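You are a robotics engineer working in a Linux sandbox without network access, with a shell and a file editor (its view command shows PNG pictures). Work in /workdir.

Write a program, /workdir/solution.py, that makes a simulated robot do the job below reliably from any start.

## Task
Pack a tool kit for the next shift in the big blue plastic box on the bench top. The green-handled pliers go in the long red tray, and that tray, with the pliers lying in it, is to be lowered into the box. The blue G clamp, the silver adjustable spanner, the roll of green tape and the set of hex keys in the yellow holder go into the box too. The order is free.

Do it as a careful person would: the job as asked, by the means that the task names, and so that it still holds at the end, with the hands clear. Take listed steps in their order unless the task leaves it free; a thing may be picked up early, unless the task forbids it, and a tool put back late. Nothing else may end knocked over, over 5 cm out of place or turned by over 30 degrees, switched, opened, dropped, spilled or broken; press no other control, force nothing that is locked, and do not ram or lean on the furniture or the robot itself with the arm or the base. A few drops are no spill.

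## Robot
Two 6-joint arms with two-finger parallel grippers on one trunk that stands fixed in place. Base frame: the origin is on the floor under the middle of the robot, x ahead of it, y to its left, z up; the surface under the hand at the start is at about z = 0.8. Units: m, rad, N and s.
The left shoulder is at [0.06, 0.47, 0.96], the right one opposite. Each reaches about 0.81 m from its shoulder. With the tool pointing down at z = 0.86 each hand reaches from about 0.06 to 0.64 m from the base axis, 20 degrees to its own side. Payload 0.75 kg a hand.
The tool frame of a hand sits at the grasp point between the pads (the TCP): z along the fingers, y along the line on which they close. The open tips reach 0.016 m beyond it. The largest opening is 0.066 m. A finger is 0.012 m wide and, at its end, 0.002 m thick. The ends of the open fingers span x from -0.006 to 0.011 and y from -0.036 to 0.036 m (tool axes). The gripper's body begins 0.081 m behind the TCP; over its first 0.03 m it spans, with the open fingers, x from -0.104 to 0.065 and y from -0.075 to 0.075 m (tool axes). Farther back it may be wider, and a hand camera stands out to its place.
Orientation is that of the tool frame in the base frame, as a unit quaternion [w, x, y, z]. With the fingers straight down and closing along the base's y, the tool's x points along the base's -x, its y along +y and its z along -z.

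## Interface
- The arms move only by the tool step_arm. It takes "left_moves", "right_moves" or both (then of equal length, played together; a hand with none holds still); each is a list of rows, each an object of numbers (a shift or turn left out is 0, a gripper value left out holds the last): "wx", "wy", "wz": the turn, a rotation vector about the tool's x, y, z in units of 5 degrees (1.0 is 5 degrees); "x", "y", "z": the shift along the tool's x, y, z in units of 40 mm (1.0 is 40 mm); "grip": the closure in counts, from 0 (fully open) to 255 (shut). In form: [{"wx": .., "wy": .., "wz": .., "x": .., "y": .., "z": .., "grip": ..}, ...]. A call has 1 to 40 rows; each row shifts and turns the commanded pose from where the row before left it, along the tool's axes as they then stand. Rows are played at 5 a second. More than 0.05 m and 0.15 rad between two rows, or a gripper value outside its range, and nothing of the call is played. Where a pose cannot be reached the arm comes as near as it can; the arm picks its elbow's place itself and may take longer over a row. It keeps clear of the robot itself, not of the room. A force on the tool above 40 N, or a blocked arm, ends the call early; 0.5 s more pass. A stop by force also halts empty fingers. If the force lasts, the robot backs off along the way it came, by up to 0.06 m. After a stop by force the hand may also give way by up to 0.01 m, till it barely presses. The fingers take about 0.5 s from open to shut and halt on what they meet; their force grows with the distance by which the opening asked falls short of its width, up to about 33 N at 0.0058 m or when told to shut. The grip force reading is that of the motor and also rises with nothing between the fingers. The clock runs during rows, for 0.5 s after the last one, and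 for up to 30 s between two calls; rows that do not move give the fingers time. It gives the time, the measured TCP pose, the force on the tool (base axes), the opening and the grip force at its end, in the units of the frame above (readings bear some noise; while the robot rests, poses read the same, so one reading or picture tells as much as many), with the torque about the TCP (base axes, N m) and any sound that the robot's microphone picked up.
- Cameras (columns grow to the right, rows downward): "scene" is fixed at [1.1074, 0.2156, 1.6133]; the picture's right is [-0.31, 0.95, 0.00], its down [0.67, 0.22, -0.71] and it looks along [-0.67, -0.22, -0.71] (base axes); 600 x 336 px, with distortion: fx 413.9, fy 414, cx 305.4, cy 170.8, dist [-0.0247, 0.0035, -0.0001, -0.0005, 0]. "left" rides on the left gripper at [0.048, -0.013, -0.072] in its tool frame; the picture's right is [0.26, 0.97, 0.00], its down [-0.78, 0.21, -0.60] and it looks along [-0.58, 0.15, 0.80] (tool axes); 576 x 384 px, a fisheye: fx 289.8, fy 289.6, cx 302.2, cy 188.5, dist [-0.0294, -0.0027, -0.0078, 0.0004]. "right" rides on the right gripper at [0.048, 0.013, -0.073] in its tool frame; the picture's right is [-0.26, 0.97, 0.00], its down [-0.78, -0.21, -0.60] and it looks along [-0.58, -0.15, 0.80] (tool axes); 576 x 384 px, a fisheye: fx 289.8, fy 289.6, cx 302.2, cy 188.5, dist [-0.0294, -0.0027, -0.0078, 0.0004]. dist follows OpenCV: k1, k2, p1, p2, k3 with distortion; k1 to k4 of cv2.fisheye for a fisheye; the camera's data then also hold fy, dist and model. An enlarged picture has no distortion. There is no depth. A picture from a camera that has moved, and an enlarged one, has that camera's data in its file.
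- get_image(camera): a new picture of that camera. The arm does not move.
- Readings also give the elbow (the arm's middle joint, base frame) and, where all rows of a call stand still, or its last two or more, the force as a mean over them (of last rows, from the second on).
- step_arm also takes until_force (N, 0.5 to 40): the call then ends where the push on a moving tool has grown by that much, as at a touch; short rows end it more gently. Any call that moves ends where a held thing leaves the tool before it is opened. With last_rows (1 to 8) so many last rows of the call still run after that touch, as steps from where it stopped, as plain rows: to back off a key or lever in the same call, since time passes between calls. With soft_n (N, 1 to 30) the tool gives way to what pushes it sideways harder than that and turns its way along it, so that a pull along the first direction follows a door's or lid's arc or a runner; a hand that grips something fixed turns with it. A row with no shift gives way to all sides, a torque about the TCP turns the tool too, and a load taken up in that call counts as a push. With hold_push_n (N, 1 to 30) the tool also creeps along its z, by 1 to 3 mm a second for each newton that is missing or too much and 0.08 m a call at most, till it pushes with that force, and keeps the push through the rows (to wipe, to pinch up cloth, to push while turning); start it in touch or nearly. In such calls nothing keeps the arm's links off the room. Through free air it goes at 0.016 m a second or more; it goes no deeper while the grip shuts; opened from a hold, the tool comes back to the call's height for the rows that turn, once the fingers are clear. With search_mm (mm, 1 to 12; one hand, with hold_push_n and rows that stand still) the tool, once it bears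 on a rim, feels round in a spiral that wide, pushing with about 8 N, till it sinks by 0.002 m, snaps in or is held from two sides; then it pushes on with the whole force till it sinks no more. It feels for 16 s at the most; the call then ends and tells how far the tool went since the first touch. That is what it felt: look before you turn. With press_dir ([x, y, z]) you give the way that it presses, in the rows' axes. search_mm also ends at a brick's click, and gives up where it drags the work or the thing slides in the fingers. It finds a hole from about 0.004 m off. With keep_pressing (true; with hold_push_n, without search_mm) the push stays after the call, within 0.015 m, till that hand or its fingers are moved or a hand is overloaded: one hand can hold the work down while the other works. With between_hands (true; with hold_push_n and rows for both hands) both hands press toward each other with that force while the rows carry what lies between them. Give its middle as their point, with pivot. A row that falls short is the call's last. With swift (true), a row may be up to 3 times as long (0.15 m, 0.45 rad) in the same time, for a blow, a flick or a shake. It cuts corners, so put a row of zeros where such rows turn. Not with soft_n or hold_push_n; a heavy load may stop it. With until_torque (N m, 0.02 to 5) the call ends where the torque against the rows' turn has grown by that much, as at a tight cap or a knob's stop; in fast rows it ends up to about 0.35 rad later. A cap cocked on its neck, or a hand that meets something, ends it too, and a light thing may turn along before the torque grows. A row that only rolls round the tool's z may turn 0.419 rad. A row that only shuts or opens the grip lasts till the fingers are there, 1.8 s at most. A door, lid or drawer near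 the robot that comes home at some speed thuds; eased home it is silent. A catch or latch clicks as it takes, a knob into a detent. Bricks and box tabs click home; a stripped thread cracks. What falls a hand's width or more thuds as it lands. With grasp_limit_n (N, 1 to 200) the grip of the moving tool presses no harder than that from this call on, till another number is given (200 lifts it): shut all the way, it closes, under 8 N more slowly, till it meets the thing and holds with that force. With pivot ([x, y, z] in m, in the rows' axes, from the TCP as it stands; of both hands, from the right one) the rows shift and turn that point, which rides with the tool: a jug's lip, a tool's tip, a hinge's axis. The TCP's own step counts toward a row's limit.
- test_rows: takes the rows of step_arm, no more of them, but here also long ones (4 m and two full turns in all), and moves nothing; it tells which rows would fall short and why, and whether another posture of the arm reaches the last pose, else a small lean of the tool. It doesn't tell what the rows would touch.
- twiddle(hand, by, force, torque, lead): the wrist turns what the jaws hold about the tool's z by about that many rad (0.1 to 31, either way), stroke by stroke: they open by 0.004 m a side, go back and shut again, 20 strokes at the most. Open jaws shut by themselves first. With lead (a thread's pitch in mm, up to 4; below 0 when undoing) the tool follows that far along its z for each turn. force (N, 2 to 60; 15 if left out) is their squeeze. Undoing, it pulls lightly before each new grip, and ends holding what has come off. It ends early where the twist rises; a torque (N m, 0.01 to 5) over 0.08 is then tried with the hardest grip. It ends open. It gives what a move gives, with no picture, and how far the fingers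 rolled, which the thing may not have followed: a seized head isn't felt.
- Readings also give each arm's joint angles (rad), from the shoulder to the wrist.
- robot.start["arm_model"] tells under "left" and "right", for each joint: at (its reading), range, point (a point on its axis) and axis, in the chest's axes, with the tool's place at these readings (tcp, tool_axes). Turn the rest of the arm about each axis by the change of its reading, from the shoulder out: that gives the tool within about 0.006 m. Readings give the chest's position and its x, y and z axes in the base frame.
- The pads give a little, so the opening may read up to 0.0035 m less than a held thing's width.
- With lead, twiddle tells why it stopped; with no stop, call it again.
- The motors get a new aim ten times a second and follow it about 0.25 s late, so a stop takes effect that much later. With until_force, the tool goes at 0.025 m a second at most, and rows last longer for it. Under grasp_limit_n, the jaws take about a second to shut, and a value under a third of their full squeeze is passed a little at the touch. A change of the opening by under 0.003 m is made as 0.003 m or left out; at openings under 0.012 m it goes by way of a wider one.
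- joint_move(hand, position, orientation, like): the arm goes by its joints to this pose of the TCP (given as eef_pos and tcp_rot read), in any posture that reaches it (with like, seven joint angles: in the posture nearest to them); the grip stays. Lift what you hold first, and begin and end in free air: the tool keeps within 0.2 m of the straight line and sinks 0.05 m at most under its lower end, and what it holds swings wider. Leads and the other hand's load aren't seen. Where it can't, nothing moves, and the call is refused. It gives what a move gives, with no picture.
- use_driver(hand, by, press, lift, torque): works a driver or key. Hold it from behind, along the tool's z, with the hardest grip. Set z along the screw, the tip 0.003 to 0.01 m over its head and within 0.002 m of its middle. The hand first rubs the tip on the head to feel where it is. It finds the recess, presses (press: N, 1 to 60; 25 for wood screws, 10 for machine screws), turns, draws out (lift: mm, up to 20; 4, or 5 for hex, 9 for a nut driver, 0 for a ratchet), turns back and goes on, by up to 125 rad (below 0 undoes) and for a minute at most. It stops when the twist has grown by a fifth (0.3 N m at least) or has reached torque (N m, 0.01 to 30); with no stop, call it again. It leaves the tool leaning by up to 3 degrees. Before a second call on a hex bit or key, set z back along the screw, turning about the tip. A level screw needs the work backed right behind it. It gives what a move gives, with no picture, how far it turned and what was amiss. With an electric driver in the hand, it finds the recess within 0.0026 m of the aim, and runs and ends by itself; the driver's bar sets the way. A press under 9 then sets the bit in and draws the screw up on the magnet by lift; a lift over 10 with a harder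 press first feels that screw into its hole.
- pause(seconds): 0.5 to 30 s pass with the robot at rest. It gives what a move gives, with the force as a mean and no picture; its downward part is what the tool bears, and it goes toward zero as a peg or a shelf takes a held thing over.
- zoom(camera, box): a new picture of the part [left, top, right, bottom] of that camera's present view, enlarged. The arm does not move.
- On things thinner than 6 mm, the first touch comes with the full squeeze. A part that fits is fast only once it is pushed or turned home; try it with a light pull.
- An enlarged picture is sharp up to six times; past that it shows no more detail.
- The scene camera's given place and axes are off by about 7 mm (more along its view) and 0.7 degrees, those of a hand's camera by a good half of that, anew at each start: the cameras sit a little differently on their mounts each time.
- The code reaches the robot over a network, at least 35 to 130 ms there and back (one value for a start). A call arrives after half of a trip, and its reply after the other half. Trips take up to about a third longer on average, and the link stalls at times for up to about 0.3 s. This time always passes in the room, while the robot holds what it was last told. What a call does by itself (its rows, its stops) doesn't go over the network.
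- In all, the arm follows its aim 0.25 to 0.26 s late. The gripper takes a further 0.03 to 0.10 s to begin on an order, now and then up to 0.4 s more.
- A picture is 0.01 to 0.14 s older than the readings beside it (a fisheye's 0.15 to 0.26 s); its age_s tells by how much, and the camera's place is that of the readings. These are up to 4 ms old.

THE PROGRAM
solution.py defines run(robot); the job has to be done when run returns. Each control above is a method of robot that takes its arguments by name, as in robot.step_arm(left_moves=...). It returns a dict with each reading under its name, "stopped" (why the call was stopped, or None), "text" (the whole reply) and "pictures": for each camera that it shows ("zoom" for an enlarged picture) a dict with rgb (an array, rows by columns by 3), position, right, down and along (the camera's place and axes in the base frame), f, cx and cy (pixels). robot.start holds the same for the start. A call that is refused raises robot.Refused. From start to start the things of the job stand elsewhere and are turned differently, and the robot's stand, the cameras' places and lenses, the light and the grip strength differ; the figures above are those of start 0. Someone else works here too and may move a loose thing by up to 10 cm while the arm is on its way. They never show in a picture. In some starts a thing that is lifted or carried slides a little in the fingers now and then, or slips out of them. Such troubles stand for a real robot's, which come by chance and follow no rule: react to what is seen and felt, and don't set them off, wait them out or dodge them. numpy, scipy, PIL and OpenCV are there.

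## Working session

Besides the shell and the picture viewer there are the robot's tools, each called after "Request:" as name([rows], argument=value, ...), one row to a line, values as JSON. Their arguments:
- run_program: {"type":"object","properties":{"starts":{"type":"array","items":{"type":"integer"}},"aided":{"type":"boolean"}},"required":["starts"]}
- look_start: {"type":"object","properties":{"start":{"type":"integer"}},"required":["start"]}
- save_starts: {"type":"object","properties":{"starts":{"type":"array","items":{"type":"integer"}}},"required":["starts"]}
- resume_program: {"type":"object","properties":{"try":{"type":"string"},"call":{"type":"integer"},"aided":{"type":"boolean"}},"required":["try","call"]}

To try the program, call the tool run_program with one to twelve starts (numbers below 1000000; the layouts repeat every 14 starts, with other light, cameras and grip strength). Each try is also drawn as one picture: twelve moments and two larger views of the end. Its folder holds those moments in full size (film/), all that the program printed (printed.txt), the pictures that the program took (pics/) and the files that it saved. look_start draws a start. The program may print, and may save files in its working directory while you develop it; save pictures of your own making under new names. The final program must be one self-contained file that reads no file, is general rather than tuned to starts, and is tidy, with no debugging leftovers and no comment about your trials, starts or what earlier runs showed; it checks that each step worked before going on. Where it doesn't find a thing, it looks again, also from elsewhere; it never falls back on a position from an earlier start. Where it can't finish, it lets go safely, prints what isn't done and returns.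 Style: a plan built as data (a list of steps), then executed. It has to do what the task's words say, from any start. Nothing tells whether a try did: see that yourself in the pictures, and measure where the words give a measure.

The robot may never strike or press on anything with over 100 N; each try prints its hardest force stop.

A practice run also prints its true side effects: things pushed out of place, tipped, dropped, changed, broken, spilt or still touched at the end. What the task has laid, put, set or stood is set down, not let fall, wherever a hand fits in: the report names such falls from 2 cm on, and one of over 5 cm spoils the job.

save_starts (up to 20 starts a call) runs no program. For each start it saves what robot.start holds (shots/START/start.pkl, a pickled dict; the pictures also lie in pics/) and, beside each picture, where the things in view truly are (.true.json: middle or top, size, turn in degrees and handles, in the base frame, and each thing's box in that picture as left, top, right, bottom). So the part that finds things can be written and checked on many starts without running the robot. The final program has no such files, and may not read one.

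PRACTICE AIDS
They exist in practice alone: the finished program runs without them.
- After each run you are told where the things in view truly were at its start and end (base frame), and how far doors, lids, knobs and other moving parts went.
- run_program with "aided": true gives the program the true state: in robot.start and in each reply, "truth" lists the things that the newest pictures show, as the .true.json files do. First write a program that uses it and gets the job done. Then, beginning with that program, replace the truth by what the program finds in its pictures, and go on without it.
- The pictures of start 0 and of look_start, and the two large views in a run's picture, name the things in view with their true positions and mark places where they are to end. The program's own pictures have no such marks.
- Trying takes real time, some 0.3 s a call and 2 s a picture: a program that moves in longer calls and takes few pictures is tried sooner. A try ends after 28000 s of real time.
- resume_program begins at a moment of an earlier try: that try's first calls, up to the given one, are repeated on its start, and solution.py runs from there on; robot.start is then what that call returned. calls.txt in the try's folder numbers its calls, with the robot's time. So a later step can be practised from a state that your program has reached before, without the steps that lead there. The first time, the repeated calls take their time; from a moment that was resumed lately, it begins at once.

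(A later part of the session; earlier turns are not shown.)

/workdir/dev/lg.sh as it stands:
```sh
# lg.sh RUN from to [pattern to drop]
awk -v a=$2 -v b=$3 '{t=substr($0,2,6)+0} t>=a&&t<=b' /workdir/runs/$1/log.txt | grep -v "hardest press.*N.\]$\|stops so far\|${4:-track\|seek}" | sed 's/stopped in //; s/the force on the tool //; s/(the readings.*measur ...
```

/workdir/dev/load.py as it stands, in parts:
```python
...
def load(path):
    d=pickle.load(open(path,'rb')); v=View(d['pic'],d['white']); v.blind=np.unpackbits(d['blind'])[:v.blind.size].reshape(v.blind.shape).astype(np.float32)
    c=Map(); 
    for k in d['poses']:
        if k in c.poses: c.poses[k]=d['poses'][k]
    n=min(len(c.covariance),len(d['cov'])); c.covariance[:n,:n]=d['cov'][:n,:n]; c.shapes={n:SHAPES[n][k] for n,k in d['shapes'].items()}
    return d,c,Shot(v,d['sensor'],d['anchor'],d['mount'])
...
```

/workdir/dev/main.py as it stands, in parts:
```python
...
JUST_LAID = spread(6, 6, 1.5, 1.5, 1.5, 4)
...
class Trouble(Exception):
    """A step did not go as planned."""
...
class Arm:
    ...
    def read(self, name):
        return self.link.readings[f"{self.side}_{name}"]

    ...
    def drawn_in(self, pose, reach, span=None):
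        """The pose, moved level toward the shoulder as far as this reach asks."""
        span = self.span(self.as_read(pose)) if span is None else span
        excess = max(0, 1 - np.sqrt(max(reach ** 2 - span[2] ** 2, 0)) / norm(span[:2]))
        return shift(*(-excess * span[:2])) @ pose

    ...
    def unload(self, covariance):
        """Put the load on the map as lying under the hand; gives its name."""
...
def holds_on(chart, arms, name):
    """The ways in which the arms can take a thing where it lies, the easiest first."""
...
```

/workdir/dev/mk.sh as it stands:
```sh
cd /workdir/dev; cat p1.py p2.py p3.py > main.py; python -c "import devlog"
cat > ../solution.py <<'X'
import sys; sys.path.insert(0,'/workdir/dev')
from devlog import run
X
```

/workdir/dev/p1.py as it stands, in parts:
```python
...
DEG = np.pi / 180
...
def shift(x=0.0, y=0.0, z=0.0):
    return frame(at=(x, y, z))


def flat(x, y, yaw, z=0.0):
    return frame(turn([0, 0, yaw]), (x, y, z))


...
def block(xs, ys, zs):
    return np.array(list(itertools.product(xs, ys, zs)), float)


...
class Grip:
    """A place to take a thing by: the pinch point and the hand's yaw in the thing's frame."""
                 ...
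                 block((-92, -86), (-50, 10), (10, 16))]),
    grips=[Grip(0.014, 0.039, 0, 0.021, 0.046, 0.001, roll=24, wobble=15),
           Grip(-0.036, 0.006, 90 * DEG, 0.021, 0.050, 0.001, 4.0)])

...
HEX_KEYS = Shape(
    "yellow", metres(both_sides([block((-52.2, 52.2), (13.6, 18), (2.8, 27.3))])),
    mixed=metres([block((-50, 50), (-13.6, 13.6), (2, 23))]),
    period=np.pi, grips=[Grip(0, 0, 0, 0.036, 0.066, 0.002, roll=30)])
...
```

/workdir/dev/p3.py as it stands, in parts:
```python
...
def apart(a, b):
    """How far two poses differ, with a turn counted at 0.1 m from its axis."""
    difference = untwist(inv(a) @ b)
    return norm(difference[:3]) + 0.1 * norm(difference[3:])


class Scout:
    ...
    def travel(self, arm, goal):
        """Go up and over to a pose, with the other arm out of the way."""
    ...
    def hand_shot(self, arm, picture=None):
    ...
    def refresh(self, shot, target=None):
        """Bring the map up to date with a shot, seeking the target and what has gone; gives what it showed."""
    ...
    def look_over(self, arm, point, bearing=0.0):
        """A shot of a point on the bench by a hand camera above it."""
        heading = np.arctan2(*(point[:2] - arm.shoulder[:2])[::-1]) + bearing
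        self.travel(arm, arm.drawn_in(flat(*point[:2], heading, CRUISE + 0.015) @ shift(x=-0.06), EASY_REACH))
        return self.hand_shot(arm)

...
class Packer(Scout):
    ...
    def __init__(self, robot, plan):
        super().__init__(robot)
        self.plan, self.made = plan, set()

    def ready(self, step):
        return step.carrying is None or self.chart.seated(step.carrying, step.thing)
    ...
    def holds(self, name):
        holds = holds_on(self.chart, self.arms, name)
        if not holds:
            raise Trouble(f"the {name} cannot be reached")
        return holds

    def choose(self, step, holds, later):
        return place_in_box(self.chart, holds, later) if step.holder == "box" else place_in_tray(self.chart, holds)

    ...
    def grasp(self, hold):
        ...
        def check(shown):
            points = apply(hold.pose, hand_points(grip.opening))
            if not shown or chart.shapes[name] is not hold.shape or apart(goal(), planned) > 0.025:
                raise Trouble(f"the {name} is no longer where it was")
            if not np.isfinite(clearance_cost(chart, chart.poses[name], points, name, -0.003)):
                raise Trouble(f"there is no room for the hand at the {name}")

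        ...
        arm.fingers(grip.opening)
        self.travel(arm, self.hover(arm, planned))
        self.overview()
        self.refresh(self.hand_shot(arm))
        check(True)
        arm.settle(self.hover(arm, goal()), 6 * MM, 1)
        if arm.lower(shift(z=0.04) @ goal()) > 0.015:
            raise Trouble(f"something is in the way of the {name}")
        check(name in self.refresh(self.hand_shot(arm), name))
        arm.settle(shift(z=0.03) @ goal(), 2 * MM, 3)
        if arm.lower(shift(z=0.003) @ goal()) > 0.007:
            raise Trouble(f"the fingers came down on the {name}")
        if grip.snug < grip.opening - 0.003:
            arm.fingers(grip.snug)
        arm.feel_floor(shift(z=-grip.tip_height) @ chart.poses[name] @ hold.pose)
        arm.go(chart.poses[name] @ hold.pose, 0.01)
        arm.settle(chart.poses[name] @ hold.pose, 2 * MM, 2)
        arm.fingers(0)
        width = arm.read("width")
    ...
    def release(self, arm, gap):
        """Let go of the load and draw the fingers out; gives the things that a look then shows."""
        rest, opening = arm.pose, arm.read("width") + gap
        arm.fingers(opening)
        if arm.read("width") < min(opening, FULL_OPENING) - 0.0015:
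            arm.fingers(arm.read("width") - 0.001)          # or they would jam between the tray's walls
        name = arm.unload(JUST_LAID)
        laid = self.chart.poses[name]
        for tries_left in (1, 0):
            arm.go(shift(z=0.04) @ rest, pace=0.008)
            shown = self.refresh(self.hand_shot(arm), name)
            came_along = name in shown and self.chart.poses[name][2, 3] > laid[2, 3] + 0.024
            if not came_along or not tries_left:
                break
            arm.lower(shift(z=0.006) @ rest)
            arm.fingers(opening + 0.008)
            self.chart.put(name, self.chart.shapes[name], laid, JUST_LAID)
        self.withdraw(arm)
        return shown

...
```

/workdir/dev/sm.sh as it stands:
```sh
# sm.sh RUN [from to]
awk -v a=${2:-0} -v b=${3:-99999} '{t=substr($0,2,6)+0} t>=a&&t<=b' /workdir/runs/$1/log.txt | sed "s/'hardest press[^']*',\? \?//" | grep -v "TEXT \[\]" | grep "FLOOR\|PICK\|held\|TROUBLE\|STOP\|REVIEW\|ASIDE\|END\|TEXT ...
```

```bash
cd /workdir/dev && python - <<'E'
s=open('p1.py').read()
s=s.replace('''    grips=[Grip(0.014, 0.039, 0, 0.021, 0.046, 0.001, roll=24, wobble=15),
           Grip(-0.036, 0.006, 90 * DEG, 0.021, 0.050, 0.001, 4.0)])''','''    grips=[Grip(0.014, 0.039, 0, 0.021, 0.046, 0.001, roll=8, wobble=15),
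           Grip(0.014, 0.039, 0, 0.021, 0.046, 0.001, 4.0, roll=16, wobble=15),
           Grip(-0.036, 0.006, 90 * DEG, 0.021, 0.050, 0.001, 6.0, roll=8)])''')
s=s.replace("block((-52.2, 52.2), (13.6, 18), (2.8, 27.3))","block((-51.7, 51.7), (13.3, 18), (3, 27.3))").replace("(-13.6, 13.6), (2, 23)","(-13.3, 13.3), (2, 23)")
open('p1.py','w').write(s)
s=open('p3.py').read()
s=s.replace('''        heading = np.arctan2(*(point[:2] - arm.shoulder[:2])[::-1]) + bearing
        self.travel(arm, arm.drawn_in(flat(*point[:2], heading, CRUISE + 0.015) @ shift(x=-0.06), EASY_REACH))
''','''        way = point[:2] - arm.shoulder[:2]
        above = flat(*arm.shoulder[:2] + way * max(1, 0.28 / norm(way)), np.arctan2(*way[::-1]) + bearing, CRUISE + 0.015)
        self.travel(arm, arm.drawn_in(above @ shift(x=-0.06), EASY_REACH))
''')
s=s.replace('''        self.plan, self.made = plan, set()
''','''        self.plan, self.made = plan, set()
        self.failed = []                    # the holds with which a thing was missed or lost
''')
s=s.replace('''        holds = holds_on(self.chart, self.arms, name)
        if not holds:
            raise Trouble(f"the {name} cannot be reached")
        return holds
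''','''        holds = holds_on(self.chart, self.arms, name)
        if not holds:
            raise Trouble(f"the {name} cannot be reached")
        for hold, failed in itertools.product(holds, self.failed):
            hold.cost += failed.name == name and apart(hold.pose, failed.pose) < 0.02
        return sorted(holds, key=lambda hold: hold.cost)
''')
open('p3.py','w').write(s)
E
grep -n "failed" p3.py
```

```text
208:        self.failed = []                    # the holds with which a thing was missed or lost
220:        for hold, failed in itertools.product(holds, self.failed):
221:            hold.cost += failed.name == name and apart(hold.pose, failed.pose) < 0.02
```

```bash
cd /workdir/dev && python - <<'E'
s=open('p3.py').read()
s=s.replace('''        self.failed = []                    # the holds with which a thing was missed or lost
''','''        self.unproven = []                  # the holds that were tried, but did not last until the thing was let go
''')
s=s.replace('''        for hold, failed in itertools.product(holds, self.failed):
            hold.cost += failed.name == name and apart(hold.pose, failed.pose) < 0.02
''','''        for hold, tried in itertools.product(holds, self.unproven):
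            hold.cost += tried.name == name and apart(hold.pose, tried.pose) < 0.02
''')
s=s.replace('''        check(name in self.refresh(self.hand_shot(arm), name))
''','''        check(name in self.refresh(self.hand_shot(arm), name))
        self.unproven.append(hold)
''')
s=s.replace('''        name = arm.unload(JUST_LAID)
''','''        name = arm.unload(JUST_LAID)
        self.unproven.pop()
''')
open('p3.py','w').write(s)
E
sh mk.sh; cat plan2.py; time python plan2.py 0 1 2 3 4 5 6 > pl_a.txt & python plan2.py 7 8 9 10 11 12 13 > pl_b.txt; wait; cat pl_a.txt pl_b.txt | cut -c1-200
```

```text
from plan import *
ims=[]; import os; ASIDE=os.environ.get("ASIDE")
for s in (map(int,sys.argv[1:]) if sys.argv[1:] else range(14)):
    job=setup(s); c=job.chart; out=[]; t=time.process_time()
    for step in PLAN:
        try:
            for n in ([step.holder] if step.holder=='tray' else ['clamp'] if step.thing=='tray' and ASIDE else []):
                if room_beside(c,n,c.poses[n])<ROOM:
                    h,P=place_aside(c,holds_on(c,job.arms,n)); out.append(f'ASIDE {n} {desc(h)} {((P-c.poses[n])[:2,3]*1000).round()} {np.degrees(wrap(yaw_of(P)-yaw_of(c.poses[n]))):.0f}'); c.poses[n]=P
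            hold,seat=job.choose(step,holds_on(c,job.arms,step.thing),job.later_places(step))
        except Trouble as e: out.append(str(e)); continue
        new=c.poses[step.holder]@seat
        P=new@hold.pose
        gap=BOX.distance(apply(inv(c.poses['box'])@P,hand_points(hold.grip.width+.012)),step.holder=='box')
        out.append(f"{step.thing[:4]}: {desc(hold)} L{norm(hold.arm.span(c.poses[step.thing]@hold.pose))*1000:.0f}/{norm(hold.arm.span(shift(z=.14)@P))*1000:.0f} b{gap*1000:.0f}"+(f" T{place_in_box.total:.0f}" if step.holder=='box' else ''))
        if step.carrying: c.poses['pliers']=new@inv(c.poses['tray'])@c.poses['pliers']
        c.poses[step.thing]=new; job.made.add(step)
    print(s,' | '.join(out),all(map(job.done,PLAN)),'%.0fs'%(time.process_time()-t))
    im=np.full((300,240,3),255,np.uint8)
    for n in c.shapes:
        for part in c.shapes[n].seen+c.shapes[n].bare:
            p=hull(apply(shift(*-c.poses['box'][:3,3])@c.poses[n],part)); cv2.polylines(im,[np.c_[120-p[:,1]*650,150-p[:,0]*650].astype(np.int32)],True,(0,0,0))
    ims.append(im)
tile(ims,7,'t.png')
0 plie: l g(10,0) p-18 r0 c0.6 L280/574 b28 | tray: l g(29,-31) p-25 r-8 c5.6 L416/544 b19 T20 | clam: r g(14,39) p-25 r0 c2.3 L330/586 b38 T56 | span: r g(6,1) p-38 r16 c9.5 L294/569 b12 T43 | hex : 
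1 ASIDE tray l g(10,31) p0 r0 c0.2 [96. 36.] 30 | plie: l g(10,0) p0 r0 c0.0 L259/540 b42 | tray: l g(-38,31) p10 r-8 c6.7 L423/553 b33 T72 | clam: r g(-36,6) p-38 r8 c9.9 L392/567 b35 T105 | span: r 
2 plie: l g(10,0) p0 r0 c0.0 L303/439 b76 | tray: l g(28,31) p32 r-8 c6.5 L536/569 b17 T37 | clam: r g(-36,6) p-32 r0 c7.1 L339/554 b21 T83 | span: r g(6,1) p-25 r0 c0.5 L280/546 b8 T74 | hex : l g(0,
3 plie: l g(10,0) p-10 r0 c0.3 L396/479 b17 | tray: l g(19,-31) p-10 r-8 c5.0 L346/537 b19 T27 | clam: r g(14,39) p-38 r0 c1.9 L333/582 b25 T87 | span: r g(6,1) p32 r0 c0.8 L543/569 b20 T71 | hex : l 
4 plie: l g(10,0) p0 r0 c0.0 L365/525 b29 | tray: l g(-38,31) p10 r-8 c6.7 L411/571 b17 T96 | clam: r g(-36,6) p-32 r0 c7.2 L308/579 b30 T176 | span: r g(6,1) p-32 r16 c8.2 L252/583 b18 T104 | hex : l
5 plie: l g(10,0) p18 r0 c0.5 L420/327 b27 | tray: l g(28,31) p25 r-8 c6.0 L472/542 b17 T30 | clam: r g(-36,6) p-32 r0 c7.5 L284/573 b25 T77 | span: r g(6,1) p-25 r0 c0.5 L250/540 b11 T69 | hex : l g(
6 ASIDE tray l g(0,31) p-10 r0 c0.1 [-0. 36.] 0 | plie: l g(10,0) p0 r0 c0.1 L410/520 b27 | tray: l g(-8,31) p-18 r-8 c5.3 L340/560 b19 T70 | clam: r g(14,39) p-18 r8 c4.8 L356/588 b8 T131 | span: r g
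7 plie: l g(10,0) p10 r0 c0.7 L284/476 b45 | tray: l g(-38,31) p10 r-8 c6.7 L333/555 b17 T36 | clam: r g(14,39) p25 r-8 c2.4 L426/564 b8 T82 | span: r g(6,1) p-18 r16 c7.2 L431/568 b40 T74 | hex : l g
8 plie: l g(10,0) p-10 r0 c0.2 L304/462 b47 | tray: l g(-9,31) p-18 r-8 c5.4 L445/538 b19 T28 | clam: r g(14,39) p-25 r0 c0.5 L425/546 b31 T80 | span: r g(6,1) p-32 r-16 c7.8 L386/564 b9 T79 | hex : l
9 ASIDE tray l g(0,-31) p0 r0 c0.2 [-60.  48.] -30 | plie: l g(10,0) p-10 r0 c0.2 L235/459 b27 | tray: l g(19,-31) p-10 r-8 c5.0 L363/532 b31 T20 | clam: r g(14,39) p0 r0 c0.0 L338/540 b25 T32 | span:
10 ASIDE tray l g(0,-31) p0 r0 c0.0 [-0. 24.] 0 | plie: l g(10,0) p0 r0 c0.0 L313/504 b36 | tray: l g(8,-31) p-18 r-8 c5.3 L321/521 b19 T84 | clam: r g(-36,6) p-32 r-8 c9.5 L342/583 b9 T165 | span: r 
11 plie: l g(10,0) p0 r0 c0.5 L323/499 b88 | tray: l g(28,-31) p-32 r-8 c7.3 L287/553 b18 T30 | clam: r g(-36,6) p32 r0 c6.7 L302/553 b38 T36 | span: r g(6,1) p-18 r0 c0.2 L307/544 b37 T42 | hex : l g
12 plie: l g(10,0) p0 r0 c0.0 L452/457 b39 | tray: l g(-38,31) p-10 r-8 c8.6 L535/550 b19 T22 | clam: r g(14,39) p-32 r0 c1.5 L317/574 b23 T61 | span: r g(6,1) p-18 r0 c0.2 L298/543 b59 T56 | hex : l 
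13 ASIDE tray l g(0,31) p-10 r0 c0.9 [-72.  48.] -30 | plie: l g(10,0) p-10 r0 c0.2 L433/482 b25 | tray: l g(-39,-31) p-18 r8 c5.7 L314/541 b19 T38 | clam: r g(14,39) p-18 r0 c0.2 L378/546 b25 T78 | s
real	2m47.600s
user	2m44.321s
sys	0m0.361s
```

Request:
run_program(starts=[2,3,4,7], aided=true)

```text
start 2: the program ran to its end; ended at 737 s after 500 calls; force stops 0; side effects: none; picture: runs/017_start2/film.png
truly, at the start (base frame, m): pliers middle [0.349, 0.45, 0.808], turned 26.0 degrees; pin tray middle [0.456, 0.314, 0.812], turned 7.0 degrees; parts tote middle [0.48, 0.0, 0.86], turned -90.0 degrees; g clamp middle [0.453, -0.276, 0.813], turned -24.0 degrees; adjustable spanner middle [0.402, -0.443, 0.808], turned -26.0 degrees; insulating tape middle [0.622, -0.382, 0.809], turned -172.0 degrees; hex key set middle [0.664, 0.295, 0.814], turned 106.0 degrees
truly, at the end (base frame, m): pliers middle [0.473, 0.092, 0.816], turned 1.0 degrees; pin tray middle [0.497, 0.098, 0.816], turned 0.0 degrees; parts tote middle [0.48, 0.0, 0.86], turned -90.0 degrees; g clamp middle [0.354, -0.021, 0.817], turned -91.0 degrees; adjustable spanner middle [0.536, -0.04, 0.812], turned 48.0 degrees; insulating tape middle [0.445, -0.058, 0.813], turned 164.0 degrees; hex key set middle [0.457, 0.013, 0.818], turned 150.0 degrees
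truly, parts that move: emergency stop slides from 0 (shut) to 8 (open) mm: -0 at the start, -0 to -0 on the way, -0 at the end; line start button slides from 0 (shut) to 6 (open) mm: -0 at the start, -0 to -0 on the way, -0 at the end
Trouble: the tray slipped out of the fingers.
Trouble: the tray slipped out of the fingers.
Trouble: the left arm was stopped: stopped in row 3 (left hand): the held thing left the tool; the commanded pose is now the measured one.
Trouble: the hex keys slipped out of the fingers.
Trouble: the left arm was stopped: stopped in row 3 (left hand): the held thing left the tool; the commanded pose is now the measured one.
The kit is packed.

start 3: the program ran to its end; ended at 1166 s after 600 calls; force stops 0; side effects: adjustable spanner on the floor; picture: runs/017_start3/film.png
truly, at the start (base frame, m): pliers middle [0.453, 0.512, 0.808], turned -101.0 degrees; pin tray middle [0.419, 0.267, 0.812], turned 175.0 degrees; parts tote middle [0.439, 0.011, 0.86], turned -83.0 degrees; g clamp middle [0.476, -0.253, 0.813], turned 174.0 degrees; adjustable spanner middle [0.482, -0.469, 0.808], turned -8.0 degrees; insulating tape middle [0.684, -0.221, 0.809], turned -117.0 degrees; hex key set middle [0.695, 0.325, 0.814], turned -23.0 degrees
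truly, at the end (base frame, m): pliers middle [0.551, 0.013, 0.816], turned 112.0 degrees; pin tray middle [0.54, 0.022, 0.816], turned 111.0 degrees; parts tote middle [0.439, 0.011, 0.86], turned -83.0 degrees; g clamp middle [0.313, -0.036, 0.817], turned -83.0 degrees; adjustable spanner middle [0.604, -1.005, 0.008], turned -81.0 degrees; insulating tape middle [0.347, 0.085, 0.813], turned -88.0 degrees; hex key set middle [0.486, -0.058, 0.818], turned -38.0 degrees
truly, parts that move: line stop button slides from 0 (shut) to 6 (open) mm: -0 at the start, -0 to -0 on the way, -0 at the end; emergency stop slides from 0 (shut) to 8 (open) mm: -0 at the start, -0 to -0 on the way, -0 at the end
Trouble: the clamp is no longer where it was.
Trouble: the fingers missed the spanner.
Trouble: the spanner slipped out of the fingers.
Trouble: the fingers missed the spanner.
Trouble: the spanner cannot be found.
Trouble: the spanner cannot be reached.
Trouble: the spanner cannot be reached.
Trouble: the spanner cannot be reached.
Trouble: the spanner cannot be reached.
Trouble: the spanner cannot be reached.
Not done: the spanner into the box.

start 4: the program ran to its end; ended at 800 s after 544 calls; force stops 2, the hardest at 40 N; side effects: none; picture: runs/017_start4/film.png
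truly, at the start (base frame, m): pliers middle [0.422, 0.413, 0.808], turned 179.0 degrees; pin tray middle [0.458, 0.309, 0.812], turned 4.0 degrees; parts tote middle [0.505, 0.05, 0.86], turned -90.0 degrees; g clamp middle [0.349, -0.182, 0.813], turned -7.0 degrees; adjustable spanner middle [0.39, -0.395, 0.808], turned 16.0 degrees; insulating tape middle [0.74, -0.279, 0.809], turned -41.0 degrees; hex key set middle [0.684, 0.315, 0.814], turned 28.0 degrees
truly, at the end (base frame, m): pliers middle [0.43, 0.135, 0.816], turned 0.0 degrees; pin tray middle [0.443, 0.142, 0.816], turned 178.0 degrees; parts tote middle [0.505, 0.05, 0.86], turned -90.0 degrees; g clamp middle [0.508, 0.015, 0.818], turned -29.0 degrees; adjustable spanner middle [0.434, 0.08, 0.817], turned -1.0 degrees; insulating tape middle [0.348, 0.029, 0.813], turned 88.0 degrees; hex key set middle [0.628, 0.069, 0.818], turned 29.0 degrees
Trouble: the fingers missed the hex keys.
Trouble: the left arm was stopped: stopped in row 4 (left hand): the held thing left the tool; the commanded pose is now the measured one.
Trouble: the fingers missed the hex keys.
Trouble: the tape did not come down in the box.
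The kit is packed.

start 7: the program ran to its end; ended at 659 s after 426 calls; force stops 0; side effects: none; picture: runs/017_start7/film.png
truly, at the start (base frame, m): pliers middle [0.338, 0.546, 0.808], turned -38.0 degrees; pin tray middle [0.375, 0.329, 0.812], turned -2.0 degrees; parts tote middle [0.444, 0.05, 0.86], turned -90.0 degrees; g clamp middle [0.315, -0.223, 0.813], turned -159.0 degrees; adjustable spanner middle [0.548, -0.347, 0.808], turned -16.0 degrees; insulating tape middle [0.665, -0.242, 0.809], turned -80.0 degrees; hex key set middle [0.594, 0.37, 0.814], turned -47.0 degrees
truly, at the end (base frame, m): pliers middle [0.561, 0.036, 0.816], turned 107.0 degrees; pin tray middle [0.551, 0.044, 0.816], turned -75.0 degrees; parts tote middle [0.444, 0.05, 0.86], turned -90.0 degrees; g clamp middle [0.311, 0.039, 0.817], turned -88.0 degrees; adjustable spanner middle [0.453, 0.052, 0.812], turned 88.0 degrees; insulating tape middle [0.396, -0.031, 0.813], turned -130.0 degrees; hex key set middle [0.383, 0.11, 0.818], turned -91.0 degrees
Trouble: the tray slipped out of the fingers.
Trouble: the tray slipped out of the fingers.
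The kit is packed.
```

```bash
cd /workdir/dev; sh sm.sh 017_start3 0 480
```

```text
[ 44.5] PICK pliers left cost 0.33 hand (9.1 0.0 20.1 | -0.0 -10.0 yaw 180.0) 
[ 74.7] FLOOR dz -0.6 b -11.1
[ 79.0] #37 l2 F [ 1 -1 5] w 47.1 grip 255 gf 32.8
[ 82.4] v16 held 0.91/0.81 in hand (3.8 -0.1 -21.9 | -1.1 -11.0 yaw -179.9) w -1.2 -1.2 yaw -101.4)
[ 92.0] v18 held 0.91/0.81 in hand (4.4 0.1 -22.3 | -1.8 -11.2 yaw 180.0) w -2.0 -13.1 yaw 174.7)
[ 102.5] v19 held 0.92/0.81 in hand (3.8 0.1 -22.7 | -0.8 -11.0 yaw -180.0) w -0.3 -13.0 yaw 174.9)
[ 108.1] v20 held 0.92/0.81 in hand (3.7 0.2 -22.8 | -0.8 -11.1 yaw -179.9) w -0.3 -12.8 yaw 174.9)
[ 115.3] v21 held 0.91/0.81 in hand (3.2 -0.0 -21.1 | -0.8 -11.5 yaw -179.8) w -0.5 -13.4 yaw 174.8)
[ 127.2] PICK tray left cost 6.29 hand (23.6 31.0 20.8 | 0.0 -32.0 yaw 180.0) 
[ 162.3] FLOOR dz -4.2 b -5.4
[ 164.8] #97 l2 F [-1 2 -3] w 1.9 grip 255 gf 32.9
[ 168.2] v27 held 1.00/0.16 in hand (6.5 30.4 -32.2 | 3.0 -31.7 yaw -178.9) w 3.8 0.4 yaw 174.7)
[ 181.1] v29 held 1.00/0.15 in hand (6.7 30.0 -32.2 | 3.0 -31.6 yaw -179.4) w 2.8 0.1 yaw 111.2)
[ 192.4] v30 held 1.00/0.15 in hand (6.7 30.1 -32.2 | 2.9 -31.8 yaw -179.3) w 2.9 0.1 yaw 112.0)
[ 196.9] v31 held 1.00/0.16 in hand (6.5 30.3 -32.3 | 3.0 -31.9 yaw -179.1) w 3.0 0.5 yaw 111.6)
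[ 214.2] PICK clamp right cost 0.06 hand (9.0 39.0 17.1 | 0.0 10.0 yaw 180.0) 
[ 235.0] TROUBLE the clamp is no longer where it was
[ 243.8] PICK clamp right cost 0.06 hand (9.0 39.0 17.1 | 0.0 10.0 yaw 180.0) 
[ 274.2] FLOOR dz 1.0 b -6.5
[ 276.7] #169 r2 F [12 4 0] w 21.3 grip 255 gf 32.5
[ 280.1] v41 held 1.00/0.24 in hand (14.6 38.8 -16.7 | -0.6 7.1 yaw 179.2) w 0.2 -3.9 yaw 172.5)
[ 292.9] v43 held 0.91/0.27 in hand (14.4 38.8 -12.5 | -11.4 7.5 yaw 179.7) w -10.5 -3.0 yaw -84.2)
[ 306.2] v44 held 0.89/0.22 in hand (6.4 40.8 -8.9 | -8.1 9.7 yaw -179.7) w -7.9 -0.7 yaw -82.3)
[ 312.3] v45 held 0.80/0.25 in hand (9.6 39.1 -13.8 | -7.1 16.6 yaw -177.3) w -6.9 6.5 yaw -80.8)
[ 328.4] PICK spanner right cost 7.44 hand (3.8 4.3 21.9 | -15.0 -25.3 yaw -3.6) 
[ 358.7] FLOOR dz -3.1 b -5.9
[ 361.2] #224 r2 F [-1 1 1] w 0.0 grip 255 gf 25.4
[ 362.5] TROUBLE the fingers missed the spanner
[ 370.2] PICK spanner right cost 8.44 hand (3.8 4.3 21.9 | -15.0 -25.3 yaw -3.6) 
[ 398.2] FLOOR dz -2.3 b -3.4
[ 400.9] #252 r2 F [-4 0 0] w 20.1 grip 255 gf 32.7
[ 402.0] TEXT ['row 1 (right hand): the held thing left the tool
[ 402.0] TROUBLE the spanner slipped out of the fingers
[ 409.9] PICK spanner right cost 0.41 hand (3.6 1.0 18.9 | 0.0 -25.0 yaw 0.0) 
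[ 440.2] FLOOR dz -5.1 b -9.6
[ 442.8] TEXT ['heard: thud']
[ 444.0] #283 r2 F [-11 2 5] w 0.0 grip 255 gf 25.8
[ 445.6] TROUBLE the fingers missed the spanner
[ 458.6] PICK hex keys left cost 2.48 hand (4.7 -3.3 23.8 | -13.6 -38.4 yaw 174.5) 
```

```bash
cd /workdir/dev && sh lg.sh 017_start3 320 447 "track [bctph]\|seek" | cut -c1-160
```

```text
[ 321.7]    #196 r11 F [ 1  0 -9] w 33.4 -> (339.8 -61.1 978.0 | 0.1 12.0 yaw 97.2) miss [-0.1 -1.4 -1.6] 0.2 L559 b12.2/0.1
[ 323.0]    #197 r2 F [ 4  5 -6] w 66.1 grip 0 gf 0.0
[ 323.0] FIND spanner cpu 77
[ 327.2]    #198 r18 F [-14   1  -3] w 66.1 -> (424.8 -468.7 993.0 | 0.0 0.0 yaw 0.2) miss [-0.8  0.2 -3.3] 1.3 L423 b0.9/-12.6
[ 328.4]   v47 right track spanner 0.78/1.00 ok (485.6 -471.6 799.8 | 0.4 -0.2 yaw -7.5) err [ 3.6 -2.6 -0.2] yaw 0.5
[ 328.4] CHOSE spanner 43 (-24.0 -36.0 5.0 | 0.0 0.0 yaw 15.0) L 565
[ 328.4] PICK spanner right cost 7.44 hand (3.8 4.3 21.9 | -15.0 -25.3 yaw -3.6) armerr [ 0.4  0.8 -0.9] [1.3 2.6 2.5]
[ 331.9]    #201 r2 F [-5  1  0] w 42.2 grip 93 gf 0.0
[ 333.9]    #202 r7 F [ 2 -1  7] w 42.2 -> (489.2 -467.4 978.0 | -14.5 -25.4 yaw -11.2) miss [ 0.5 -0.8  1.3] 0.3 L405 b-0.4/-13.8
[ 333.9]   v48 scene track spanner 0.84/1.00 ok (485.1 -469.6 799.8 | 0.5 -0.2 yaw -7.8) err [ 3.1 -0.6 -0.2] yaw 0.2
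[ 335.5]   v49 right track spanner 0.92/0.49 ok (485.0 -469.7 799.8 | 0.5 -0.2 yaw -7.5) err [ 3.  -0.7 -0.2] yaw 0.5
[ 337.4]    #206 r4 F [1 0 6] w 42.2 -> (488.9 -467.7 965.0 | -15.5 -25.0 yaw -10.7) miss [ 0.4 -0.4  1.2] 0.1 L399 b-0.5/-13.9
[ 338.9]    #207 r4 F [3 0 6] w 42.2 -> (488.9 -467.4 952.3 | -15.4 -25.1 yaw -10.8) miss [-0.5  0.1 -0.7] 0.2 L392 b-0.4/-13.9
[ 340.3]    #208 r4 F [1 1 7] w 42.2 -> (488.9 -467.1 939.6 | -15.3 -25.1 yaw -10.8) miss [ 0.4  1.2 -0.2] 0.4 L387 b-0.9/-14.4
[ 341.8]    #209 r4 F [1 1 7] w 42.2 -> (488.8 -466.9 926.9 | -15.1 -25.2 yaw -10.9) miss [-0.2  0.   0. ] 0.2 L382 b-0.7/-14.2
[ 343.2]    #210 r4 F [2 1 6] w 42.2 -> (488.8 -466.6 914.2 | -15.0 -25.2 yaw -11.0) miss [ 0.4 -0.4  0.1] 0.5 L380 b-0.4/-13.9
[ 344.7]    #211 r4 F [3 2 6] w 42.2 -> (488.7 -466.3 901.5 | -14.9 -25.3 yaw -11.0) miss [-0.3  0.2  0.2] 0.4 L373 b-0.6/-14.1
[ 346.1]    #212 r4 F [1 1 7] w 42.2 -> (488.7 -466.1 888.8 | -14.7 -25.4 yaw -11.1) miss [ 0.6 -0.1  0.6] 0.3 L370 b-0.9/-14.4
[ 347.6]    #213 r4 F [2 0 6] w 42.2 -> (488.7 -465.8 876.1 | -14.6 -25.4 yaw -11.1) miss [-0.3  0.  -0.4] 0.2 L366 b-0.7/-14.2
[ 349.1]    #214 r4 F [2 1 6] w 42.2 -> (488.6 -465.5 863.4 | -14.4 -25.5 yaw -11.2) miss [ 0.4  0.1 -0.2] 0.3 L362 b-0.8/-14.4
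[ 350.2]   v50 right track spanner 0.84/0.43 ok (487.8 -466.8 799.8 | 0.5 -0.2 yaw -7.3) err [ 5.8  2.2 -0.2] yaw 0.7
[ 352.0]    #217 r3 F [-14  -3   2] w 42.2 -> (491.4 -462.6 853.4 | -14.4 -25.5 yaw -11.0) miss [-0.5 -2.2  0.8] 0.7 L373 b-0.7/-14.1
[ 353.2]    #218 r3 F [-12  -3   4] w 42.2 -> (491.4 -462.6 853.4 | -14.4 -25.5 yaw -11.0) miss [-0.1 -0.1 -0.3] 0.5 L375 b-0.7/-14.0
[ 354.7]    #219 r4 F [3 1 6] w 42.2 -> (491.3 -462.7 839.7 | -14.6 -25.2 yaw -10.9) miss [-0.2  1.4  0.3] 0.6 L373 b-0.4/-13.8
[ 356.2]    #220 r4 F [2 2 6] w 42.2 -> (491.4 -462.6 826.4 | -14.4 -25.5 yaw -11.0) miss [1.1 0.4 0.4] 0.1 L371 b-0.8/-14.1
[ 357.4]    #221 r2 F [4 2 5] w 29.3 grip 143 gf 0.5
[ 358.7]    #222 r3 F [-7  0 10] w 28.9 -> (492.1 -463.2 820.8 | -14.4 -25.5 yaw -11.0) miss [0.3 0.5 3.1] 0.6 L370 b-5.9/-19.3
[ 358.7]   FLOOR dz -3.1 b -5.9
[ 360.0]    #223 r3 F [ 2  1 -1] w 28.9 -> (492.1 -463.2 821.8 | -14.4 -25.5 yaw -11.0) miss [1.3 0.3 0.5] 0.3 L372 b6.9/-6.4
[ 361.2]    #224 r2 F [-1  1  1] w 0.0 grip 255 gf 25.4
[ 362.5]    #225 r2 F [-2  0  2] w 41.8 grip 93 gf 0.1
[ 362.5] TROUBLE the fingers missed the spanner
[ 365.8]    #226 r13 F [ 1  0 -8] w 41.8 -> (496.1 -462.4 978.0 | -14.2 -26.3 yaw -11.2) miss [-2.  -0.6 -1.1] 0.3 L416 b13.3/-0.0
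[ 367.0]    #227 r2 F [-2  0 -8] w 65.7 grip 0 gf 0.1
[ 367.0] FIND spanner cpu 80
[ 369.1]    #228 r7 F [-16   1  -5] w 65.7 -> (427.8 -467.3 993.0 | 0.0 0.0 yaw 0.4) miss [ 0.1 -0.1  1.1] 0.5 L441 b-0.6/-13.9
[ 370.2]   v51 right track spanner 0.67/1.00 FAIL (487.8 -466.8 799.8 | 0.5 -0.2 yaw -7.3) err [ 2.8 11.2 -0.2] yaw 8.7
[ 370.2]   v51 adopt spanner (487.2 -485.0 800.0 | 0.0 -0.0 yaw -15.5) err [ 2.2 -7.  -0. ] yaw 0.5
[ 370.2] CHOSE spanner 49 (-12.0 -24.0 5.0 | 0.0 0.0 yaw 15.0) L 569
[ 370.2] PICK spanner right cost 8.44 hand (3.8 4.3 21.9 | -15.0 -25.3 yaw -3.6) armerr [-0.1 -0.1 -0.2] [-2.5  0.4 -2.2]
[ 374.1]    #231 r2 F [-3  2  2] w 41.8 grip 93 gf 0.1
[ 376.4]    #232 r8 F [0 0 6] w 41.8 -> (491.5 -481.2 978.0 | -15.0 -25.3 yaw -19.1) miss [0.6 0.4 0.1] 0.2 L424 b-0.5/-13.7
[ 376.4]   v52 scene track spanner 0.86/1.00 ok (488.2 -479.2 799.9 | 0.0 -0.0 yaw -16.2) err [ 3.2 -1.2 -0.1] yaw -0.2
[ 377.9]   v53 right track spanner 0.91/0.49 ok (488.1 -479.3 799.9 | 0.1 -0.0 yaw -15.9) err [ 3.1 -1.3 -0.1] yaw 0.1
[ 379.8]    #236 r4 F [2 0 7] w 41.8 -> (493.2 -478.7 964.3 | -15.0 -24.5 yaw -19.1) miss [ 0.5 -0.6  0.4] 0.4 L419 b-0.6/-13.8
[ 381.3]    #237 r4 F [ 0 -1  6] w 41.8 -> (493.0 -478.2 949.9 | -15.0 -24.6 yaw -19.2) miss [-0.7 -0.2 -0.7] 0.4 L411 b-0.3/-13.6
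[ 382.8]    #238 r4 F [3 1 6] w 41.8 -> (492.9 -477.8 935.5 | -15.0 -24.8 yaw -19.2) miss [0.9 1.3 1. ] 0.7 L404 b0.1/-13.2
[ 384.2]    #239 r4 F [2 0 6] w 41.8 -> (492.8 -477.4 921.1 | -15.0 -24.9 yaw -19.3) miss [ 0.1 -0.5  0.9] 0.3 L400 b-0.6/-13.9
[ 385.7]    #240 r4 F [2 1 7] w 41.8 -> (492.7 -476.9 906.7 | -14.9 -25.0 yaw -19.3) miss [ 0.  -0.  -0.6] 0.1 L394 b-0.5/-13.8
[ 387.1]    #241 r4 F [2 0 7] w 41.8 -> (492.6 -476.5 892.3 | -14.9 -25.1 yaw -19.4) miss [-0.3 -0.1  0.3] 0.4 L390 b-0.5/-13.8
[ 388.6]    #242 r4 F [1 0 6] w 41.8 -> (492.4 -476.0 877.9 | -14.9 -25.2 yaw -19.4) miss [-0.2 -0.5 -0.5] 0.1 L385 b-0.7/-14.0
[ 390.0]    #243 r4 F [2 0 6] w 41.8 -> (492.3 -475.6 863.5 | -14.9 -25.4 yaw -19.5) miss [ 0.4  0.3 -0. ] 0.6 L382 b-1.2/-14.5
[ 391.2]   v54 right track spanner 0.91/0.43 ok (489.6 -476.8 799.9 | 0.1 -0.0 yaw -15.5) err [ 4.6  1.2 -0.1] yaw 0.5
[ 392.9]    #246 r3 F [-13  -2   3] w 41.8 -> (493.8 -473.0 853.5 | -14.9 -25.4 yaw -19.1) miss [ 0.4 -0.1  0.6] 0.4 L386 b-0.9/-14.2
[ 394.4]    #247 r4 F [3 1 6] w 41.8 -> (494.0 -473.1 840.3 | -14.9 -25.2 yaw -19.2) miss [0.7 1.  0.8] 0.4 L383 b-1.0/-14.2
[ 395.9]    #248 r4 F [2 0 6] w 41.8 -> (493.8 -473.0 826.5 | -14.9 -25.4 yaw -19.1) miss [ 0.4 -0.6  0. ] 0.1 L381 b-0.6/-13.9
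[ 396.9]    #249 r2 F [3 1 6] w 28.9 grip 143 gf 0.0
[ 398.2]    #250 r3 F [-7  0  8] w 28.9 -> (494.4 -473.7 820.9 | -14.9 -25.4 yaw -19.1) miss [0.4 0.6 2.3] 0.6 L379 b-3.4/-16.6
[ 398.2]   FLOOR dz -2.3 b -3.4
[ 399.4]    #251 r3 F [-6  0 -3] w 28.9 -> (494.4 -473.7 821.9 | -14.9 -25.4 yaw -19.1) miss [ 0.4  0.3 -0.2] 0.5 L381 b5.8/-7.4
[ 400.9]    #252 r2 F [-4  0  0] w 20.1 grip 255 gf 32.7
[ 402.0]    TEXT ['row 1: the held thing left the tool; the commanded pose is now the measured one']
[ 402.0] TROUBLE the spanner slipped out of the fingers
[ 405.1]    #254 r12 F [  1   1 -10] w 0.0 -> (496.9 -474.1 978.0 | -14.6 -25.8 yaw -19.5) miss [-1.2  0.2 -1.2] 0.3 L425 b13.4/0.2
[ 406.5]    #255 r2 F [ 1  0 -8] w 66.1 grip 0 gf 0.0
[ 406.5] FIND spanner cpu 84
[ 408.8]    #256 r8 F [-15   1  -6] w 66.1 -> (431.7 -475.9 993.0 | 0.0 0.0 yaw -0.9) miss [0.1 0.3 0.1] 0.6 L440 b-0.5/-13.8
[ 409.9]   v55 right track spanner 0.76/1.00 ok (491.8 -499.8 799.9 | 0.0 0.0 yaw -33.5) err [ 6.8 -9.8  8.9] yaw 0.5
[ 409.9] CHOSE spanner 6 (-24.0 0.0 5.0 | 0.0 0.0 yaw -15.0) L 562
[ 409.9] PICK spanner right cost 0.41 hand (3.6 1.0 18.9 | 0.0 -25.0 yaw 0.0) armerr [-0.6 -0.4 -0. ] [-2.9  1.3  1.5]
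[ 413.4]    #259 r2 F [-13   1  -4] w 52.1 grip 54 gf 0.1
[ 415.7]    #260 r8 F [ 0 -1  7] w 52.1 -> (495.4 -500.9 978.0 | 0.0 -25.0 yaw -33.5) miss [-0.1 -0.4 -0.3] 0.4 L420 b-0.7/-14.1
[ 415.7]   v56 scene track spanner 0.47/1.00 FAIL (491.8 -499.7 799.9 | 0.0 0.0 yaw -33.5) err [ 6.8 -9.7  8.9] yaw 0.5
[ 417.2]   v57 right track spanner 0.82/0.50 ok (486.5 -501.6 799.9 | 0.1 -0.0 yaw -33.5) err [  1.5 -11.6   8.9] yaw 0.5
[ 418.8]    #264 r3 F [17  1  0] w 52.1 -> (490.1 -502.8 978.0 | 0.1 -25.0 yaw -33.5) miss [0.9 1.3 0.1] 0.2 L408 b14.4/0.9
[ 420.2]    #265 r4 F [1 1 7] w 52.1 -> (490.9 -501.6 964.9 | -0.0 -24.9 yaw -33.5) miss [-0.1 -1.1  0.6] 0.2 L401 b-0.5/-14.0
[ 421.7]    #266 r4 F [ 1 -1  8] w 52.1 -> (490.8 -501.7 951.6 | -0.0 -24.9 yaw -33.5) miss [-0.3 -0.7  0.3] 0.0 L395 b-1.0/-14.5
[ 423.1]    #267 r4 F [ 2 -1  8] w 52.1 -> (490.7 -501.9 938.3 | -0.0 -24.9 yaw -33.5) miss [ 0.7 -0.4  1. ] 0.1 L390 b-0.6/-14.1
[ 424.6]    #268 r4 F [2 0 6] w 52.1 -> (490.6 -502.0 925.1 | 0.0 -24.9 yaw -33.5) miss [-0.6 -0.4 -0.8] 0.1 L384 b-0.7/-14.2
[ 426.1]    #269 r4 F [ 2 -1  7] w 52.1 -> (490.5 -502.2 911.8 | 0.0 -25.0 yaw -33.5) miss [-0.1 -0.2  0.2] 0.6 L379 b-0.5/-14.0
[ 427.5]    #270 r4 F [ 2 -1  7] w 52.1 -> (490.4 -502.3 898.6 | 0.0 -25.0 yaw -33.5) miss [ 0.8 -0.1 -0.4] 0.2 L376 b-1.1/-14.6
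[ 429.0]    #271 r4 F [3 1 7] w 52.1 -> (490.3 -502.5 885.3 | 0.0 -25.0 yaw -33.5) miss [-0.   0.5 -0.1] 0.1 L371 b-0.3/-13.8
[ 430.4]    #272 r4 F [2 0 7] w 52.1 -> (490.2 -502.6 872.0 | 0.0 -25.0 yaw -33.5) miss [-0.2 -0.  -0.1] 0.1 L367 b-0.9/-14.4
[ 431.9]    #273 r4 F [3 0 6] w 52.1 -> (490.1 -502.8 858.8 | 0.1 -25.0 yaw -33.5) miss [ 0.2  0.2 -0.6] 0.1 L365 b-0.9/-14.4
[ 433.0]   v58 right track spanner 0.77/0.61 ok (490.1 -497.7 799.9 | 0.1 0.0 yaw -33.3) err [ 5.1 -7.7  8.9] yaw 0.7
[ 434.7]    #276 r3 F [0 1 7] w 52.1 -> (493.7 -498.9 848.8 | 0.1 -25.0 yaw -33.4) miss [-0.2 -0.4  1.2] 0.5 L364 b-0.5/-13.9
[ 436.3]    #277 r4 F [3 1 7] w 52.1 -> (493.5 -499.1 835.9 | 0.2 -25.1 yaw -33.6) miss [ 0.2  0.6 -0.3] 0.3 L362 b-0.8/-14.3
[ 437.8]    #278 r4 F [2 1 8] w 52.1 -> (493.7 -498.9 821.8 | 0.1 -25.0 yaw -33.4) miss [0.7 0.5 0.6] 0.1 L361 b-1.7/-15.1
[ 439.0]    #279 r2 F [-1  2  6] w 29.6 grip 143 gf 2.4
[ 440.2]    #280 r3 F [-1  6 15] w 29.3 -> (493.7 -498.9 817.8 | 0.1 -25.0 yaw -33.4) miss [2.9 3.8 5.1] 0.8 L361 b-9.6/-23.0
[ 440.2]   FLOOR dz -5.1 b -9.6
[ 441.5]    #281 r3 F [15  0 -7] w 28.9 -> (493.7 -498.9 818.8 | 0.1 -25.0 yaw -33.4) miss [-2.2 -4.7  1.9] 0.8 L359 b14.1/0.7
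[ 442.8]    TEXT ['heard: thud']
[ 442.8]    #282 r3 F [-13   0   4] w 28.9 -> (493.7 -498.9 818.8 | 0.1 -25.0 yaw -33.4) miss [ 0.4 -1.2  1.3] 0.2 L361 b-0.0/-13.5
[ 444.0]    #283 r2 F [-11   2   5] w 0.0 grip 255 gf 25.8
[ 445.6]    #284 r2 F [-13   0   3] w 52.4 grip 54 gf 0.0
[ 445.6] TROUBLE the fingers missed the spanner
```

```bash
cd /workdir/dev && python - <<'E'
import cv2,numpy as np
ims=[cv2.resize(cv2.imread(f'../runs/017_start3/ov/{n:03d}.jpg'),(576,384)) for n in (47,50,52,54,55,58)]
cv2.imwrite('t.png',np.vstack([np.hstack(ims[i:i+2]) for i in (0,2,4)]))
E
cat ../runs/017_start3/log.txt | grep -c .; python - <<'E'
import json,glob
for f in sorted(glob.glob('/workdir/shots/3/**/*scene*.true.json',recursive=True)):
    j=json.load(open(f)); j=j if isinstance(j,list) else j.get('things',j)
    for t in j: print(t['name'],t.get('centre'),t.get('size'),t.get('yaw'))
E
```

```text
871
pliers [0.453, 0.512, 0.808] [0.173, 0.04, 0.016] -101.0
pin tray [0.419, 0.267, 0.812] [0.23, 0.065, 0.025] 175.0
parts tote [0.439, 0.011, 0.86] [0.3, 0.4, 0.12] -83.0
g clamp [0.476, -0.253, 0.813] [0.194, 0.099, 0.027] 174.0
adjustable spanner [0.482, -0.469, 0.808] [0.208, 0.056, 0.015] -8.0
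insulating tape [0.684, -0.221, 0.809] [0.062, 0.062, 0.019] -117.0
hex key set [0.695, 0.325, 0.814] [0.105, 0.036, 0.028] -23.0
```

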